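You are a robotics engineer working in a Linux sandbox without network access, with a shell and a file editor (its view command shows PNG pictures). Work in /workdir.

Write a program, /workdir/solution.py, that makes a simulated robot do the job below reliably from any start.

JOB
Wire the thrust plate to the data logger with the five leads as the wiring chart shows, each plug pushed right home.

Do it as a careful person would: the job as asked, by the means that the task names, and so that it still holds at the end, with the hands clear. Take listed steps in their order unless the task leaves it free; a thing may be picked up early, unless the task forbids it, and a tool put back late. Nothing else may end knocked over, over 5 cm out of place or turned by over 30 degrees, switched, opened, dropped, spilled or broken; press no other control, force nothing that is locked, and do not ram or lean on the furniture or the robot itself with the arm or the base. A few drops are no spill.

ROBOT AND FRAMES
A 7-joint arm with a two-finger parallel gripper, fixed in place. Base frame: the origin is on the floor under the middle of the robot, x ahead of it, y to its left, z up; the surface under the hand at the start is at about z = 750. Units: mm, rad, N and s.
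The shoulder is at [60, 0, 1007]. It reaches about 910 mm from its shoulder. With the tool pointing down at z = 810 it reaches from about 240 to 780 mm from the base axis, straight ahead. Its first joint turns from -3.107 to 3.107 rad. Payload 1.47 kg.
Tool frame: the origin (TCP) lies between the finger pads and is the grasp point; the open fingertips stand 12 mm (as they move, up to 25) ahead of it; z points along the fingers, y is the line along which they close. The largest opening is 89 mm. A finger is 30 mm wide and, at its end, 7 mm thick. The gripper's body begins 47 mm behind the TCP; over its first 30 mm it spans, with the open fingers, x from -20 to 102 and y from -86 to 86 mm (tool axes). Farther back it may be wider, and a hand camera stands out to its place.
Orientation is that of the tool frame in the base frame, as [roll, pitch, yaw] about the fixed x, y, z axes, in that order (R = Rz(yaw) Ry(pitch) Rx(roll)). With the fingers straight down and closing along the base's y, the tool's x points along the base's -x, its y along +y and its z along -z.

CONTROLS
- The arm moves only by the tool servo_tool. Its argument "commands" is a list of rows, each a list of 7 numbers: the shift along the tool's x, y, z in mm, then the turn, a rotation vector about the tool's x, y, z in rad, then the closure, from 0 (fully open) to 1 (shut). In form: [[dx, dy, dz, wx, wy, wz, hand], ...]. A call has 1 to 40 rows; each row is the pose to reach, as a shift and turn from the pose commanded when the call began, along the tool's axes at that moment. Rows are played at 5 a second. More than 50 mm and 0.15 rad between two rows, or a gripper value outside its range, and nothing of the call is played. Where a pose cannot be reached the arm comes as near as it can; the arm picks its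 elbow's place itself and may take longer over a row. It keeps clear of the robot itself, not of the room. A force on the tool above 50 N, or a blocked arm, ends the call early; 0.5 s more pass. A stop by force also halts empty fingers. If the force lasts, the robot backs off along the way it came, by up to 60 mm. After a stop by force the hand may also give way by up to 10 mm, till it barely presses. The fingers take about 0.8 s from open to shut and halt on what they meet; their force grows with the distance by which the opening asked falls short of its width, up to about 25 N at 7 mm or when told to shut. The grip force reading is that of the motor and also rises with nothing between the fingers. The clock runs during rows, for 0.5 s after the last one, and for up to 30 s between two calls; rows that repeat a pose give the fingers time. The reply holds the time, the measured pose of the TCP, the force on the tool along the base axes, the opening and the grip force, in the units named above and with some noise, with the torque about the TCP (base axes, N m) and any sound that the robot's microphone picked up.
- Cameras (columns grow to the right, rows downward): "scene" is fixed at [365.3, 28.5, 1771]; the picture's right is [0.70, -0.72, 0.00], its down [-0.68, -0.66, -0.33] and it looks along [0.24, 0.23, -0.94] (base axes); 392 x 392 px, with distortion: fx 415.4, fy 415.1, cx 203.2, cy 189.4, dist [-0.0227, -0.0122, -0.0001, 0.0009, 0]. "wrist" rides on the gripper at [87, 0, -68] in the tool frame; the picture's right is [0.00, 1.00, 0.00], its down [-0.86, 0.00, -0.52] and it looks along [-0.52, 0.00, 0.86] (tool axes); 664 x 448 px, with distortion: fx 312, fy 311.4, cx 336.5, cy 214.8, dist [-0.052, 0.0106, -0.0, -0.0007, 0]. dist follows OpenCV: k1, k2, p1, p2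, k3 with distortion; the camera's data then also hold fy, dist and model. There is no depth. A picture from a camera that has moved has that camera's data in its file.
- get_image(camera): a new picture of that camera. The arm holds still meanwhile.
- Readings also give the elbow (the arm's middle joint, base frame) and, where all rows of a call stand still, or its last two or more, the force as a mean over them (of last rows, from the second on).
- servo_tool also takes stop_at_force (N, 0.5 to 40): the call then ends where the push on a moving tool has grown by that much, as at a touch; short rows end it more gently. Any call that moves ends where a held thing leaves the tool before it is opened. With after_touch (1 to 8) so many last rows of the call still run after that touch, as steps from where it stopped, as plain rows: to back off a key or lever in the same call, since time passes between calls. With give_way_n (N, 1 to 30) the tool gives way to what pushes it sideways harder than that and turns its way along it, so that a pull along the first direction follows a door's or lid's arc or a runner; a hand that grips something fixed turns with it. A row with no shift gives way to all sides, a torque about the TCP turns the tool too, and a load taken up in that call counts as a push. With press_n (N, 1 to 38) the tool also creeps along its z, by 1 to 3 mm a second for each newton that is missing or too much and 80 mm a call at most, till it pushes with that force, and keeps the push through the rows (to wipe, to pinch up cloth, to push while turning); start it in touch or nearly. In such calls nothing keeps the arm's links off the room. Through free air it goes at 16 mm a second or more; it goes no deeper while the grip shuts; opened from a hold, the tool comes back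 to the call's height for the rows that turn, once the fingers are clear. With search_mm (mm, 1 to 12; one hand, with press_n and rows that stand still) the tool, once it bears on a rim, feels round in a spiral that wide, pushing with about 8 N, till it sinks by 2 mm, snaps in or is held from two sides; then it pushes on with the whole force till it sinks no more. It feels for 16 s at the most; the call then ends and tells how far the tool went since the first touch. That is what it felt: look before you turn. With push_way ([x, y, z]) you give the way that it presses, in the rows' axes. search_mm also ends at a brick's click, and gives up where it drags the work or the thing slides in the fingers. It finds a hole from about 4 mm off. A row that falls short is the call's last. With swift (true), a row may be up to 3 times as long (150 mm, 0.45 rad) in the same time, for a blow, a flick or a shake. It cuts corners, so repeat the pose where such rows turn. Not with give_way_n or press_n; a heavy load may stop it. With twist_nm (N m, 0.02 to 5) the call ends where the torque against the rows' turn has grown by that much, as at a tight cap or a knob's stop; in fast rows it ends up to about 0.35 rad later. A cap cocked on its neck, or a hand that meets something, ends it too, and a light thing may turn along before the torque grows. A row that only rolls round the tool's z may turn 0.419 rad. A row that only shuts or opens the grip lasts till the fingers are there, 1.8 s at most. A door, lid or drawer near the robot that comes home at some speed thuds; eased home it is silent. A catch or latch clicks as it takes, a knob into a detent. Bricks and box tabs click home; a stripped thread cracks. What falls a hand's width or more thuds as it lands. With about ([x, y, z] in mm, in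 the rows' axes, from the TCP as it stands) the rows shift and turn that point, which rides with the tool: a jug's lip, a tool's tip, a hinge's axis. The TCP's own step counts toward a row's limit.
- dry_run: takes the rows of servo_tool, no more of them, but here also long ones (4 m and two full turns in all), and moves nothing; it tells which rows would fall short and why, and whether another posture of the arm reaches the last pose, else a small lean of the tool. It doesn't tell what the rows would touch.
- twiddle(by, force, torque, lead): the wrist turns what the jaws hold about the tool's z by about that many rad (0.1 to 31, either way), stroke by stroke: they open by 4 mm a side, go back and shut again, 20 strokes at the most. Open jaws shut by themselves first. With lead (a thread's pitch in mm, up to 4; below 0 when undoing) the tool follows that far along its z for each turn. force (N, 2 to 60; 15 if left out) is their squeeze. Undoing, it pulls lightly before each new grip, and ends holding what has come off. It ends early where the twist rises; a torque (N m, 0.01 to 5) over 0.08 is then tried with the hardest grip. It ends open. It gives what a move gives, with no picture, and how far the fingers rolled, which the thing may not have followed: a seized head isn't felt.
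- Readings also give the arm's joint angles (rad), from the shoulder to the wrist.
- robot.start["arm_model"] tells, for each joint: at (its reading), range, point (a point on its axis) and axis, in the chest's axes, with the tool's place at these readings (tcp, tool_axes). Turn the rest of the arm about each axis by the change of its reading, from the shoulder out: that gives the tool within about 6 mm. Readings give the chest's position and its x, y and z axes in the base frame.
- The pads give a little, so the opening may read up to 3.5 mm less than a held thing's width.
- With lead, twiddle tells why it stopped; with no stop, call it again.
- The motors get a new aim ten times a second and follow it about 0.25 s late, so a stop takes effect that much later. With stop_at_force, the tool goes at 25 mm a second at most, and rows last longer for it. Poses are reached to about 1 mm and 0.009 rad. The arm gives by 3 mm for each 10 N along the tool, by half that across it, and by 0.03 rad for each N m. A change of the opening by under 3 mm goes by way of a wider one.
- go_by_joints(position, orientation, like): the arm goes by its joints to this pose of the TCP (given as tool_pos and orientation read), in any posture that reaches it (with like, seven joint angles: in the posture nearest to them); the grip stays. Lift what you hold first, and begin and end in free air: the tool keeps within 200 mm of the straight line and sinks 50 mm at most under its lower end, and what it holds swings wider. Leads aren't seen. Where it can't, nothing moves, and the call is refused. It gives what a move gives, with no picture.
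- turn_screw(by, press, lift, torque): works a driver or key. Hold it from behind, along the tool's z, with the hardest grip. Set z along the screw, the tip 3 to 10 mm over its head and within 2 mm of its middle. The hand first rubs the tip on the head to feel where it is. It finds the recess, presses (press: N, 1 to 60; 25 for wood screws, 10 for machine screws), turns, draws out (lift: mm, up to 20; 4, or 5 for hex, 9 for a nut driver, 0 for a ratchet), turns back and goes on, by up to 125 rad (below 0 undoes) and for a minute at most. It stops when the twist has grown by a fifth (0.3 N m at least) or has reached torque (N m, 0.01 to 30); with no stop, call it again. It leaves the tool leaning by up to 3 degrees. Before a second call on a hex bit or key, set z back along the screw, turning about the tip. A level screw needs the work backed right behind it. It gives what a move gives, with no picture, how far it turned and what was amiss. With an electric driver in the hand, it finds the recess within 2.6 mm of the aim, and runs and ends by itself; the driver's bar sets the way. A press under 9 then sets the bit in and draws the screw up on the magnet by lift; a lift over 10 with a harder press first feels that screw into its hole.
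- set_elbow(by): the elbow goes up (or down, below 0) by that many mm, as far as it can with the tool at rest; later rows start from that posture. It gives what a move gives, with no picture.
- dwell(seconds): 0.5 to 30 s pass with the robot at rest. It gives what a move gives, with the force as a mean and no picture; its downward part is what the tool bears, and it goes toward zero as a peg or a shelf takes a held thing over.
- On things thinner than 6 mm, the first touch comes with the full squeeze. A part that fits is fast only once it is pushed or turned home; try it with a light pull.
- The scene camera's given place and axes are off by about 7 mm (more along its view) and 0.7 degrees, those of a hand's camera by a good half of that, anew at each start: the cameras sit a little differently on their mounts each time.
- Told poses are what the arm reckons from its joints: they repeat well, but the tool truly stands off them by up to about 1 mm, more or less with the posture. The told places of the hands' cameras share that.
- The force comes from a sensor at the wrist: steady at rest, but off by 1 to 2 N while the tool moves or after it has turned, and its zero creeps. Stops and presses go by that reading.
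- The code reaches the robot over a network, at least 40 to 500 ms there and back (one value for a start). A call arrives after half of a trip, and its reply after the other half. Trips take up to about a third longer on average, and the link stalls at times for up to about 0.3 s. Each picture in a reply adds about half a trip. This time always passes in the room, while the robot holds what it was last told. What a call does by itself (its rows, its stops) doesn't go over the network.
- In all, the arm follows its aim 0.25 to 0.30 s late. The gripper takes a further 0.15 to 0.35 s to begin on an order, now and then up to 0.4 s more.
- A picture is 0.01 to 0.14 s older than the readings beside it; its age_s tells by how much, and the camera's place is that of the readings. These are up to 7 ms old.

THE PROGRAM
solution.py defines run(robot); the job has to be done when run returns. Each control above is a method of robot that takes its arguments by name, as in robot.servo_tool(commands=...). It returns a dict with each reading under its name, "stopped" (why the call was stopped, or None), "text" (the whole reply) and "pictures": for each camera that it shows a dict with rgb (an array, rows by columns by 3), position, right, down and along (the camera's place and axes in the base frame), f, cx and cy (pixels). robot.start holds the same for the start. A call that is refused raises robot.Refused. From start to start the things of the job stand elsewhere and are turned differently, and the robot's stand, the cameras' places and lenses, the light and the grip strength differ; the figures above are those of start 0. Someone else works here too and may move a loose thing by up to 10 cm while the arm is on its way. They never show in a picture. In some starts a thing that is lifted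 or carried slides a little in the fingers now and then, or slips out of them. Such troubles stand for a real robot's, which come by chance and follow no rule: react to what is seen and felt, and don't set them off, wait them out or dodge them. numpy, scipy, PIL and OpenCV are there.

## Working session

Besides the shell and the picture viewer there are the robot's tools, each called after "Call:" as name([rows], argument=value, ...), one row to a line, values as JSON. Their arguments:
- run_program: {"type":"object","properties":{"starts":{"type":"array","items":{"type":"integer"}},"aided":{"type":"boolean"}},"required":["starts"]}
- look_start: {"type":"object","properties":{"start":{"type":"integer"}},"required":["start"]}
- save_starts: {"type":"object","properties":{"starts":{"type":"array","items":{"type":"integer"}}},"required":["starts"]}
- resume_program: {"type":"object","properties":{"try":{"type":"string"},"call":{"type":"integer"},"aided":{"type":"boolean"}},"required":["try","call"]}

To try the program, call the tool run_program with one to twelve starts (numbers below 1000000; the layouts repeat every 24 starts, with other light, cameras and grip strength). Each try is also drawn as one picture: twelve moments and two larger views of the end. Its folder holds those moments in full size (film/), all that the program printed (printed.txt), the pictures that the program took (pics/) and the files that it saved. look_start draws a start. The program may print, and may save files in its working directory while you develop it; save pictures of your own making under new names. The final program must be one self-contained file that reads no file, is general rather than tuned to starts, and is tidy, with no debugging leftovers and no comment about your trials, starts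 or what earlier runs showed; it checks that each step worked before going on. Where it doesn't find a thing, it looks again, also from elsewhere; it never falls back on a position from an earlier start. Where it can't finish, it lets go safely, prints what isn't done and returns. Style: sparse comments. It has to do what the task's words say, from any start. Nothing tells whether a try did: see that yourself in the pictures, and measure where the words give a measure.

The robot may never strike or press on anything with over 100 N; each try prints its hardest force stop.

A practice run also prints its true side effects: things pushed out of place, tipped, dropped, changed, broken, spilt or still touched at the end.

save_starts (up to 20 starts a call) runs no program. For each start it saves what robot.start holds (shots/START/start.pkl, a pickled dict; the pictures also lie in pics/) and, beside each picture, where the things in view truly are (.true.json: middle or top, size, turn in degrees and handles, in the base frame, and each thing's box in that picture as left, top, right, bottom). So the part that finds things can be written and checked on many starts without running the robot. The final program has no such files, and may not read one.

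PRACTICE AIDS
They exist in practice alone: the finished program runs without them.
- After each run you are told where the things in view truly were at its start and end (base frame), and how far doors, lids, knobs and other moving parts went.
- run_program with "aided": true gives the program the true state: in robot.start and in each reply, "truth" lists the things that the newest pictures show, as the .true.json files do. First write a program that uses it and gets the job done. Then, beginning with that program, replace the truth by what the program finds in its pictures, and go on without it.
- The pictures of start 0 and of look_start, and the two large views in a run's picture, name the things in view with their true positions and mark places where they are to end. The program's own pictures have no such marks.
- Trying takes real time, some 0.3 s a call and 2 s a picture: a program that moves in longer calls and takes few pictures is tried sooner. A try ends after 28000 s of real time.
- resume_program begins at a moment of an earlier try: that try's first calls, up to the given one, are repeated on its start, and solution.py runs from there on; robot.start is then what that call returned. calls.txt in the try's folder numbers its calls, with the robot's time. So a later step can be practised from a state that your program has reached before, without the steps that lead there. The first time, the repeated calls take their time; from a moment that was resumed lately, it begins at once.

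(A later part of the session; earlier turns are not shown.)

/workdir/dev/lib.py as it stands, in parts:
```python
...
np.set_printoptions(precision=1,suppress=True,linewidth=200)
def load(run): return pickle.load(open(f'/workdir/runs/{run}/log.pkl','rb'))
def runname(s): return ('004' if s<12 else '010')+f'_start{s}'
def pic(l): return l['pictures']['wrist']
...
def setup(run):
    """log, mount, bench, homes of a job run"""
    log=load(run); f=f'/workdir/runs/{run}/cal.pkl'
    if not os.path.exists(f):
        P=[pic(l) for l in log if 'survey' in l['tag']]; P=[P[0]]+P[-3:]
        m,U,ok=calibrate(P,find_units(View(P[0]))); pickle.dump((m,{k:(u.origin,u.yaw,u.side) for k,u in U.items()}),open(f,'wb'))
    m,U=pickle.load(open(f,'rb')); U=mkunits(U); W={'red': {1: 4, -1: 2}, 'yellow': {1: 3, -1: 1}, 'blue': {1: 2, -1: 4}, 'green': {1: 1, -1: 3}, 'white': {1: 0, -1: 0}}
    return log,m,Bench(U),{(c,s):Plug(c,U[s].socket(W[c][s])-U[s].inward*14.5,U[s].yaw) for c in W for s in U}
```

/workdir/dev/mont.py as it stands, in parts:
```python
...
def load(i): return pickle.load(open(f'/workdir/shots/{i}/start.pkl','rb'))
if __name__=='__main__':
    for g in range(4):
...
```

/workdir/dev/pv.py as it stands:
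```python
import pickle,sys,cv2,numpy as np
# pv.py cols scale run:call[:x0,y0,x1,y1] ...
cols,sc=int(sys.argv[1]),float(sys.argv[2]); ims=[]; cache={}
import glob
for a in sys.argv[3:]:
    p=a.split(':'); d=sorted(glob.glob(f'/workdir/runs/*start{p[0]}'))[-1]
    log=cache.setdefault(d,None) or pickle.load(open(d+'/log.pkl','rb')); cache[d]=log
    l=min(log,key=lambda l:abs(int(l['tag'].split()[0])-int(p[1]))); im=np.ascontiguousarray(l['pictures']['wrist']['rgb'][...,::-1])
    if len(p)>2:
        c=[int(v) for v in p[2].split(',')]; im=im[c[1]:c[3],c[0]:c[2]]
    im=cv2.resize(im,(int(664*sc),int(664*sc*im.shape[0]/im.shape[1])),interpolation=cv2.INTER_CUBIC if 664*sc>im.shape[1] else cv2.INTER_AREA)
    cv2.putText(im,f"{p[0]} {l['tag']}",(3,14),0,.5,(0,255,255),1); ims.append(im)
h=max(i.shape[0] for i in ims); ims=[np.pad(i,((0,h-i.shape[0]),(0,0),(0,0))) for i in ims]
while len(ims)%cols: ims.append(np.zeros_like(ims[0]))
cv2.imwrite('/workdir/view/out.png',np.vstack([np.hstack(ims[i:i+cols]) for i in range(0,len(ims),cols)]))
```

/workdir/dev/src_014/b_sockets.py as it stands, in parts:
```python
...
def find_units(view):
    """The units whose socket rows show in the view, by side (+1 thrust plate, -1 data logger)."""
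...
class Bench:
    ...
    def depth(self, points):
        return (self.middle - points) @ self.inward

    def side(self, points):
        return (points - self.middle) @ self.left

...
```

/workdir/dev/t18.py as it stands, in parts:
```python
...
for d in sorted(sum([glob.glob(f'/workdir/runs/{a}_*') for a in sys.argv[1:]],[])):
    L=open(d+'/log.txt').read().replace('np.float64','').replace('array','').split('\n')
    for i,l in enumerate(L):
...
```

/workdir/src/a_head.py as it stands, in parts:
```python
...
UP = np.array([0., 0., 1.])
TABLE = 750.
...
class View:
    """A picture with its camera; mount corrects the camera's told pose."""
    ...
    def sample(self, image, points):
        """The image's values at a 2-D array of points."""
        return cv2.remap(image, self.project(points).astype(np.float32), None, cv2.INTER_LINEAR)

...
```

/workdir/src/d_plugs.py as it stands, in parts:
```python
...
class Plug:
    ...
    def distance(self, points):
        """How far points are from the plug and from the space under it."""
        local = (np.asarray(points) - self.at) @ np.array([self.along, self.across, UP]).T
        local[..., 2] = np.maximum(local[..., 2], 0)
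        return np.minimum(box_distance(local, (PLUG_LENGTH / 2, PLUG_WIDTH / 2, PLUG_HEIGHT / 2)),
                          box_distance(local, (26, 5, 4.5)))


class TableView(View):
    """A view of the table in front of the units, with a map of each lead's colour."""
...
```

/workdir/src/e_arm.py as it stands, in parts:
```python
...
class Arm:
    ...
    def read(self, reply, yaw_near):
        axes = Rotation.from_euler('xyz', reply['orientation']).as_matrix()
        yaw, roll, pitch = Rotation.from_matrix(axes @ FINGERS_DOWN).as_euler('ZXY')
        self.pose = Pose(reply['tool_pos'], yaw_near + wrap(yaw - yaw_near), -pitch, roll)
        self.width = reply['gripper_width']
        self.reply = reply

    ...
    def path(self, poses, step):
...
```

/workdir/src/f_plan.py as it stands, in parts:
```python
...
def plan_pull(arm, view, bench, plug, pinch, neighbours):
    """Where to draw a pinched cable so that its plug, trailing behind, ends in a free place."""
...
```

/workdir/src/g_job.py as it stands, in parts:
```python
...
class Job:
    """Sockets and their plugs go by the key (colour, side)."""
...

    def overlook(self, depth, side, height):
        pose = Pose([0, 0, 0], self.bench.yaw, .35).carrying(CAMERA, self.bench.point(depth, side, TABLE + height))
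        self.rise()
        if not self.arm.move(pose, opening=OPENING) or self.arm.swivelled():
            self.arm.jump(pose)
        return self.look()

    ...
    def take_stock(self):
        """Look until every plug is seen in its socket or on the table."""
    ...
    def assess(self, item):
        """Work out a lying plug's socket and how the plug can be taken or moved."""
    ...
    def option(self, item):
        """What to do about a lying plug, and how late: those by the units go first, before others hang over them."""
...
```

View /workdir/view/out.png

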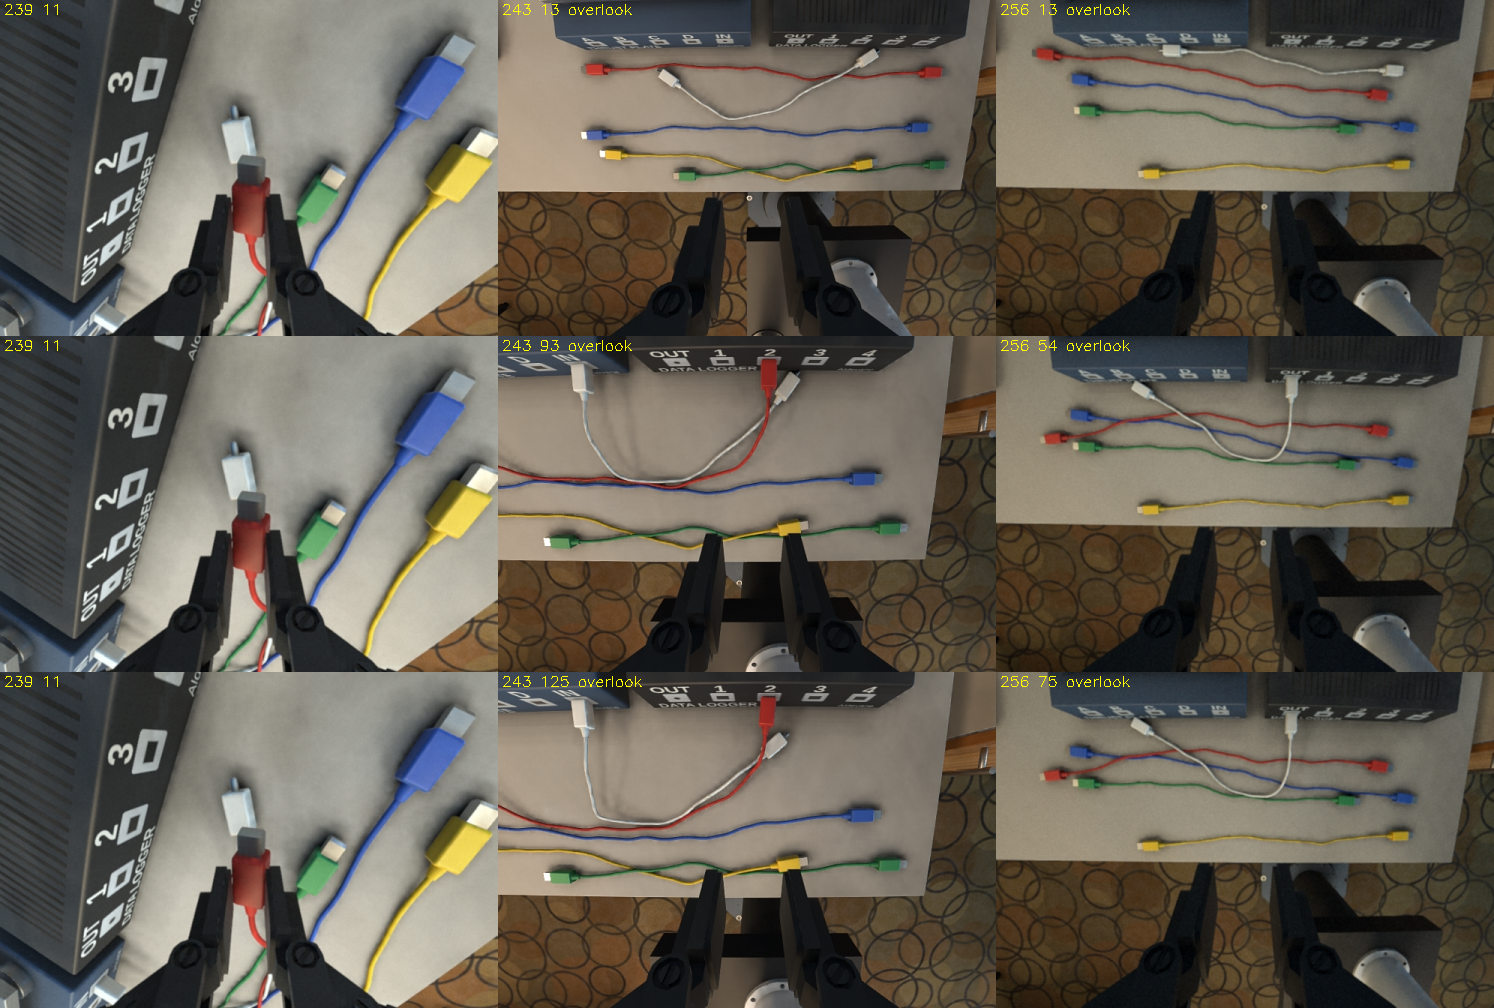

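```bash
cd /workdir && cat > dev/t19.py <<'E'
# first overview of every layout, and what the planner makes of it
from lib import *
import re,types
runs={}
for d in sorted(glob.glob('/workdir/runs/01[1-9]_start*')):
    n=os.path.basename(d); s=int(n.split('start')[1])
    if n[:3] in('011','012','013','014','017','019') and os.path.exists(d+'/log.pkl') and 'survey' in open(d+'/log.txt').read(3000): runs[s%24]=n
def fake_job(run,call=None):
    log,m,b,H=setup(run)
    job=Job.__new__(Job); arm=Arm.__new__(Arm); arm.shoulder=np.array([60.,0,1007]); job.arm=arm
    job.bench,job.mount,job.homes=b,m,H
    job.wiring={'red': {1: 4, -1: 2}, 'yellow': {1: 3, -1: 1}, 'blue': {1: 2, -1: 4}, 'green': {1: 1, -1: 3}, 'white': {1: 0, -1: 0}}
    job.spans=Counter(); job.tried=set(); job.fast=set(); job.gaps={}; job.loose=[]
    job.attempts,job.misses,job.tows=Counter(),Counter(),Counter(); job.pinched=[]
    ov=[l for l in log if 'overlook' in l['tag']]
    if call: 
        ov=[l for l in ov if int(l['tag'].split()[0])>=call]; job.tried=set(H)
    it=iter(ov); job.overlook=lambda *a:TableView(pic(next(it)),m,b)
    job.take_stock(); job.fast=set(job.gaps)
    return job
def draw(job,lo=-30,hi=250):
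    b=job.bench; v=job.overview; st=1.6
    s,d=np.meshgrid(np.arange(400,-340,-st),np.arange(lo,hi,st))
    P=b.middle*[1,1,0]+UP*(TABLE+5)-d[...,None]*b.inward+s[...,None]*b.left
    im=np.ascontiguousarray(v.sample(v.rgb,P)[...,::-1])
    px=lambda p:(int((400-b.side(p))/st),int((b.depth(p)-lo)/st))
    return im,px
if __name__=='__main__':
    ims=[]
    for L in map(int,sys.argv[1:]):
        job=fake_job(runs[L])
        for i in job.loose: job.assess(i)
        opts=sorted([(*job.option(i),i) for i in job.loose],key=lambda o:o[0])
        im,px=draw(job)
        cv2.putText(im,str(L),(3,14),0,.5,(0,255,255),1)
        for k,(c,a,i) in enumerate(opts):
            t='U' if i.grasp and i.grasp.upright else 'L' if i.grasp else 'P' if i.pinch else 'X'
            if t!='U' or k<2: cv2.putText(im,f'{t}{k}',tuple(np.add(px(i.plug.at),[-8,-7])),0,.4,(255,0,255),1)
            if i.pinch:
                cv2.circle(im,px(i.pinch.at),4,(255,0,255),1)
                g=plan_pull(job.arm,job.overview,job.bench,i.plug,i.pinch,i.neighbours,*([job.anchor(i)] if hasattr(job,'anchor') else []))
                cv2.line(im,px(i.pinch.at),px(g.at),(255,255,0),1)
        print(L,runs[L],[(i.key[0][0]+'+-'[i.key[1]<0],a.__name__[:4],round(c,1),int(job.bench.distance(i.plug.at))) for c,a,i in opts[:4]])
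        ims.append(im)
    while len(ims)%3: ims.append(ims[0]*0)
    cv2.imwrite('/workdir/view/out.png',np.vstack([np.hstack(ims[i:i+3]) for i in range(0,len(ims),3)]))
E
cd dev && time python3 t19.py $(seq 0 23) | sed 's/np.float64//g'
```

```text
0 014_start192 [('r-', 'conn', (3.7), 81), ('w+', 'conn', (4.1), 27), ('r+', 'conn', (4.5), 37), ('w-', 'conn', (4.8), 44)]
1 017_start217 [('w+', 'conn', (4.1), 83), ('w-', 'conn', (4.4), 35), ('r+', 'conn', (4.6), 49), ('g+', 'conn', (5.3), 107)]
2 014_start194 [('w-', 'conn', (4.1), 27), ('w+', 'conn', (4.3), 31), ('r+', 'conn', (4.9), 47), ('r-', 'conn', (6.5), 84)]
3 019_start243 [('w+', 'conn', (2.9), 51), ('r+', 'conn', (4.4), 34), ('r-', 'conn', (4.5), 41), ('w-', 'drag', (4.8), 18)]
4 019_start244 [('r+', 'conn', (2.8), 63), ('w+', 'conn', (4.2), 65), ('w-', 'conn', (4.3), 31), ('b-', 'conn', (4.6), 41)]
5 017_start221 [('w-', 'conn', (3.7), 65), ('w+', 'conn', (4.7), 42), ('g+', 'conn', (5.2), 116), ('g-', 'conn', (8.5), 116)]
6 014_start198 [('w-', 'conn', (4.1), 27), ('r-', 'conn', (4.4), 84), ('w+', 'conn', (4.6), 47), ('r+', 'conn', (5.8), 83)]
7 017_start223 [('w+', 'conn', (4.1), 27), ('w-', 'conn', (4.9), 49), ('r-', 'conn', (6.0), 61), ('g+', 'conn', (6.7), 112)]
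8 019_start248 [('w-', 'conn', (-5.3), 41), ('r+', 'conn', (4.2), 28), ('r-', 'conn', (4.5), 81), ('y-', 'conn', (8.2), 193)]
9 013_start177 [('w+', 'conn', (3.5), 64), ('r-', 'conn', (4.0), 25), ('r+', 'conn', (4.2), 28), ('w-', 'conn', (4.8), 56)]
10 011_start10 [('w-', 'conn', (3.7), 62), ('w+', 'conn', (4.3), 58), ('r-', 'conn', (4.4), 33), ('r+', 'conn', (4.7), 56)]
11 013_start179 [('w-', 'conn', (4.4), 34), ('g+', 'conn', (4.7), 56), ('w+', 'conn', (4.9), 51), ('r-', 'conn', (7.5), 71)]
12 017_start228 [('w+', 'conn', (3.4), 67), ('r+', 'conn', (4.3), 32), ('w-', 'conn', (4.6), 41), ('g+', 'conn', (6.4), 111)]
13 017_start229 [('w+', 'conn', (4.5), 36), ('w-', 'conn', (4.8), 47), ('g+', 'conn', (4.8), 104), ('r+', 'conn', (7.8), 67)]
14 019_start254 [('w+', 'conn', (3.5), 67), ('r-', 'conn', (4.5), 41), ('r+', 'conn', (4.6), 40), ('w-', 'conn', (4.8), 101)]Traceback (most recent call last):
  File "/workdir/dev/t19.py", line 31, in <module>
    job=fake_job(runs[L])
  File "/workdir/dev/t19.py", line 9, in fake_job
    log,m,b,H=setup(run)
              ~~~~~^^^^^
  File "/workdir/dev/lib.py", line 28, in setup
    return log,m,Bench(U),{(c,s):Plug(c,U[s].socket(W[c][s])-U[s].inward*14.5,U[s].yaw) for c in W for s in U}
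                 ~~~~~^^^
  File "src", line 227, in __init__
KeyError: -1

real	1m42.725s
user	1m37.414s
sys	0m5.387s
```

View /workdir/view/out.png

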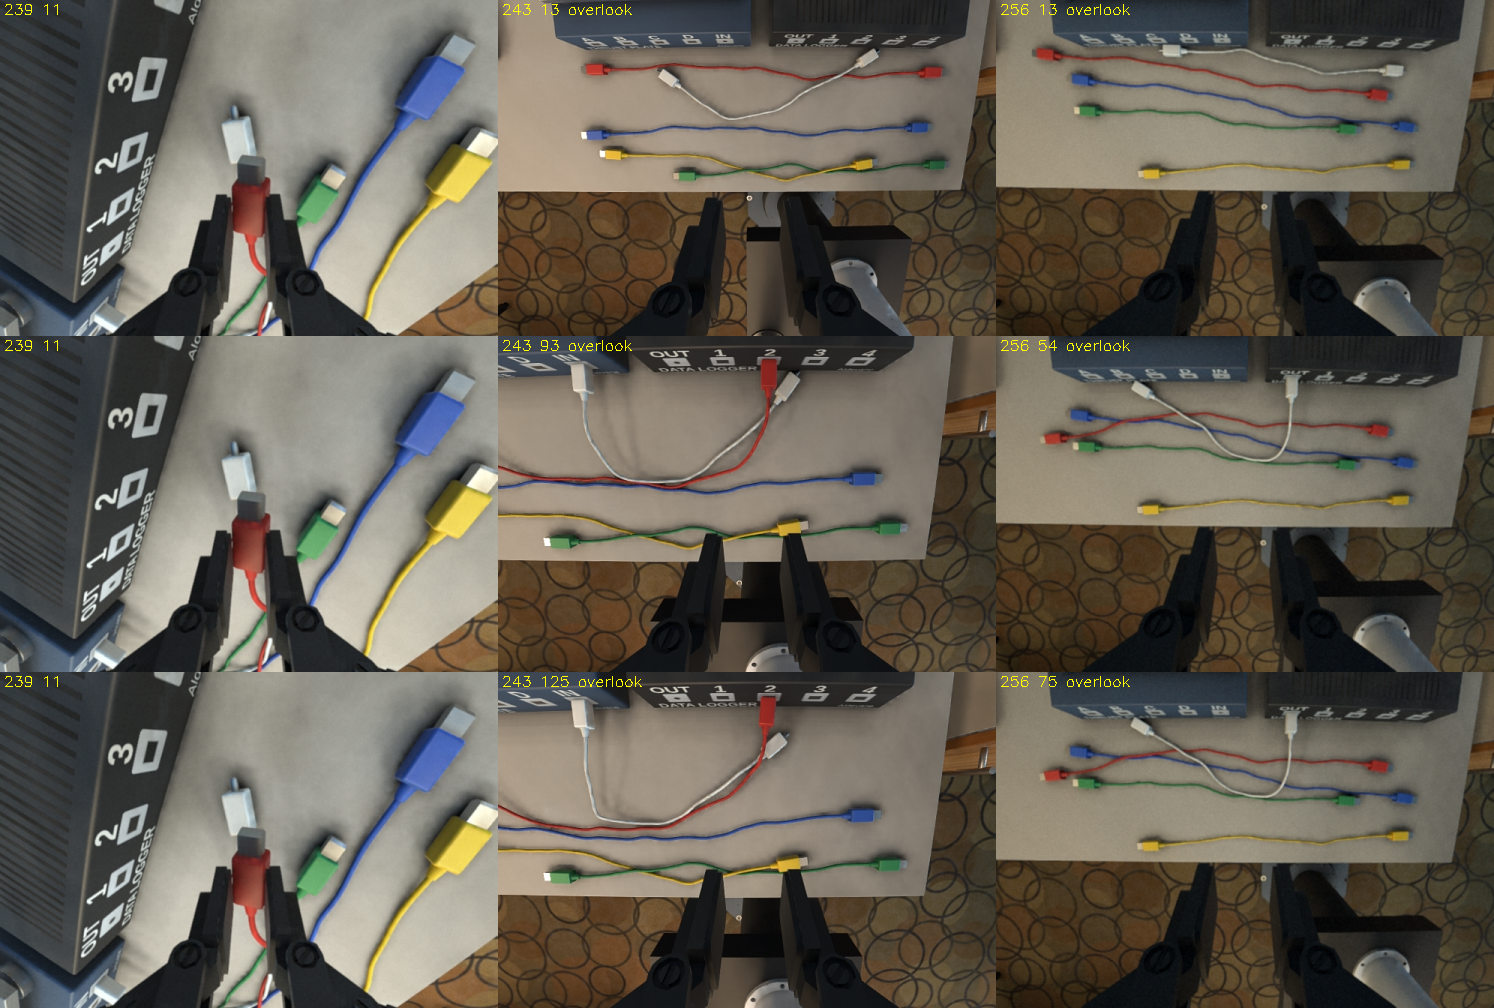

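```bash
cd /workdir && python3 - <<'E'
s=open('dev/lib.py').read()
s=s.replace("P=[P[0]]+P[-3:]","P=[next(p for p in P if len(find_units(View(p)))==2)]+P[-3:]")
open('dev/lib.py','w').write(s)
s=open('dev/t19.py').read()
s=s.replace("""    ims=[]
    for L in map(int,sys.argv[1:]):
        job=""","""    def one(L):
        job=""").replace("""        ims.append(im)
""","""        return im
    import multiprocessing as mp
    cv2.setNumThreads(1)
    with mp.Pool(os.cpu_count()) as pool: ims=pool.map(one,list(map(int,sys.argv[1:])))
""")
open('dev/t19.py','w').write(s)
E
nproc; rm -f runs/019_start255/cal.pkl; cd dev && time python3 t19.py $(seq 0 23) | sed 's/np.float64//g' | sort -n | tail -9
```

```text
2
15 019_start255 [('w-', 'conn', (4.1), 28), ('w+', 'conn', (4.2), 29), ('r-', 'conn', (4.4), 34), ('g+', 'conn', (5.4), 114)]
16 019_start256 [('w-', 'conn', (-5.5), 36), ('r+', 'conn', (3.5), 66), ('r-', 'conn', (7.6), 78), ('g+', 'conn', (9.5), 111)]
17 019_start233 [('w-', 'conn', (4.6), 44), ('w+', 'conn', (4.6), 40), ('g+', 'conn', (5.0), 104), ('b+', 'conn', (9.2), 144)]
18 017_start210 [('w-', 'conn', (4.3), 32), ('w+', 'conn', (4.9), 49), ('r-', 'conn', (5.3), 78), ('g+', 'conn', (6.3), 104)]
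19 019_start235 [('r-', 'conn', (2.0), 55), ('w+', 'conn', (4.5), 37), ('w-', 'conn', (4.5), 46), ('r+', 'conn', (4.9), 65)]
20 019_start236 [('w-', 'conn', (4.2), 62), ('w+', 'conn', (4.3), 32), ('r-', 'conn', (4.8), 54), ('g+', 'conn', (5.3), 113)]
21 019_start237 [('w-', 'conn', (4.4), 96), ('r+', 'conn', (4.6), 42), ('r-', 'conn', (4.6), 55), ('w+', 'conn', (4.8), 53)]
22 019_start238 [('w+', 'conn', (4.1), 28), ('w-', 'conn', (4.9), 48), ('g+', 'conn', (5.1), 112), ('r+', 'conn', (5.2), 70)]
23 019_start239 [('w+', 'conn', (-5.4), 54), ('r+', 'conn', (4.2), 28), ('r-', 'conn', (4.6), 56), ('y-', 'conn', (8.5), 186)]
real	1m11.979s
user	2m1.970s
sys	0m3.525s
```

View /workdir/view/out.png

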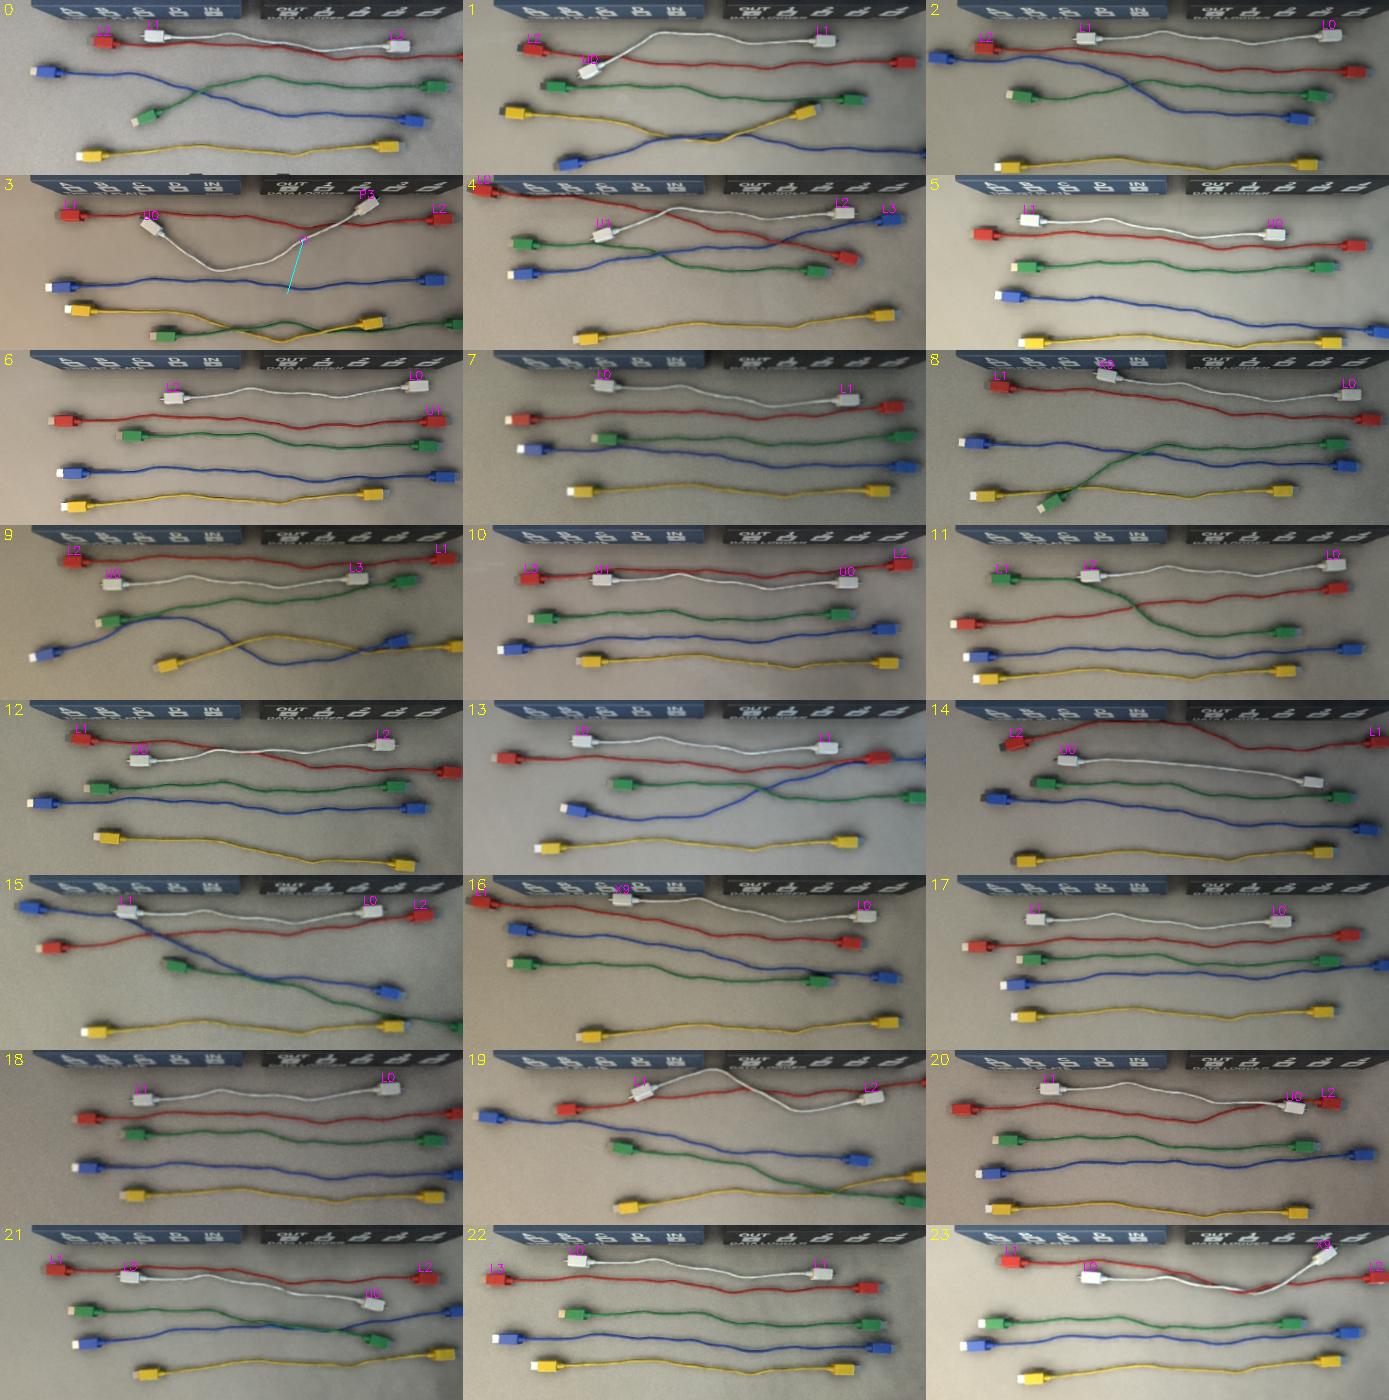

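```bash
cd /workdir && mv runs/020_start239 runs/020_x239 && grep CHOOSE runs/019_start239/log.txt | head -7 | sed 's/np.float64//g' | cut -c1-220; grep CHOOSE runs/019_start256/log.txt | head -5 | sed 's/np.float64//g'| cut -c1-220; python3 dev/pv.py 3 .75 239:26 239:44 239:54 239:70 239:83 239:93 256:26 256:41 248:41
```

```text
  CHOOSE ('white', 1) connect [528.2 376.3 757.5] 85.0 of [(('white', 1), (-5.4)), (('red', 1), (4.2)), (('red', -1), (4.6)), (('yellow', -1), (8.5))]
  CHOOSE ('white', 1) connect [496.4 373.9 757.5] 97.0 of [(('white', 1), (-9.1)), (('red', 1), (4.2)), (('red', -1), (4.6)), (('yellow', -1), (8.5))]
  CHOOSE ('red', 1) drag [562.3 563.8 757.5] 91.0 of [(('red', 1), (4.8)), (('green', 1), (5.9)), (('red', -1), (6.1)), (('blue', 1), (8.3))]
  CHOOSE ('red', 1) connect [539.4 496.8 757.5] 53.0 of [(('red', 1), (4.2)), (('white', -1), (6.0)), (('red', -1), (6.0)), (('green', 1), (6.1))]
  CHOOSE ('red', -1) connect [508.4  28.2 757.5] -65.0 of [(('red', -1), (4.0)), (('white', -1), (6.0)), (('green', 1), (6.1)), (('blue', 1), (8.4))]
  CHOOSE ('red', -1) drag [518.   95.8 757.5] -32.0 of [(('red', -1), (3.6)), (('green', 1), (6.2)), (('white', -1), (6.8)), (('blue', -1), (7.0))]
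  CHOOSE ('green', 1) connect [454.8 527.  757.5] 91.0 of [(('green', 1), (6.5)), (('blue', -1), (6.9)), (('green', -1), (7.2)), (('white', -1), (7.7))]
  CHOOSE ('white', -1) connect [545.   46.7 757.5] -90.0 of [(('white', -1), (-5.5)), (('red', 1), (3.5)), (('red', -1), (7.6)), (('green', 1), (9.5))]
  CHOOSE ('white', -1) connect [482.5 110.  757.5] -92.0 of [(('white', -1), (1.9)), (('red', 1), (3.5)), (('white', 1), (4.4)), (('green', 1), (5.6))]
  CHOOSE ('red', 1) connect [572.3 655.3 757.5] 83.0 of [(('red', 1), (3.4)), (('white', 1), (4.5)), (('blue', 1), (4.7)), (('green', 1), (5.3))]
  CHOOSE ('white', 1) drag [567.3 485.2 757.5] 58.0 of [(('white', 1), (4.6)), (('green', 1), (5.4)), (('red', -1), (7.0)), (('blue', 1), (8.9))]
  CHOOSE ('white', 1) drag [567.1 485.4 757.5] 58.0 of [(('white', 1), (1.6)), (('green', 1), (5.4)), (('red', -1), (7.0)), (('blue', 1), (8.8))]
```

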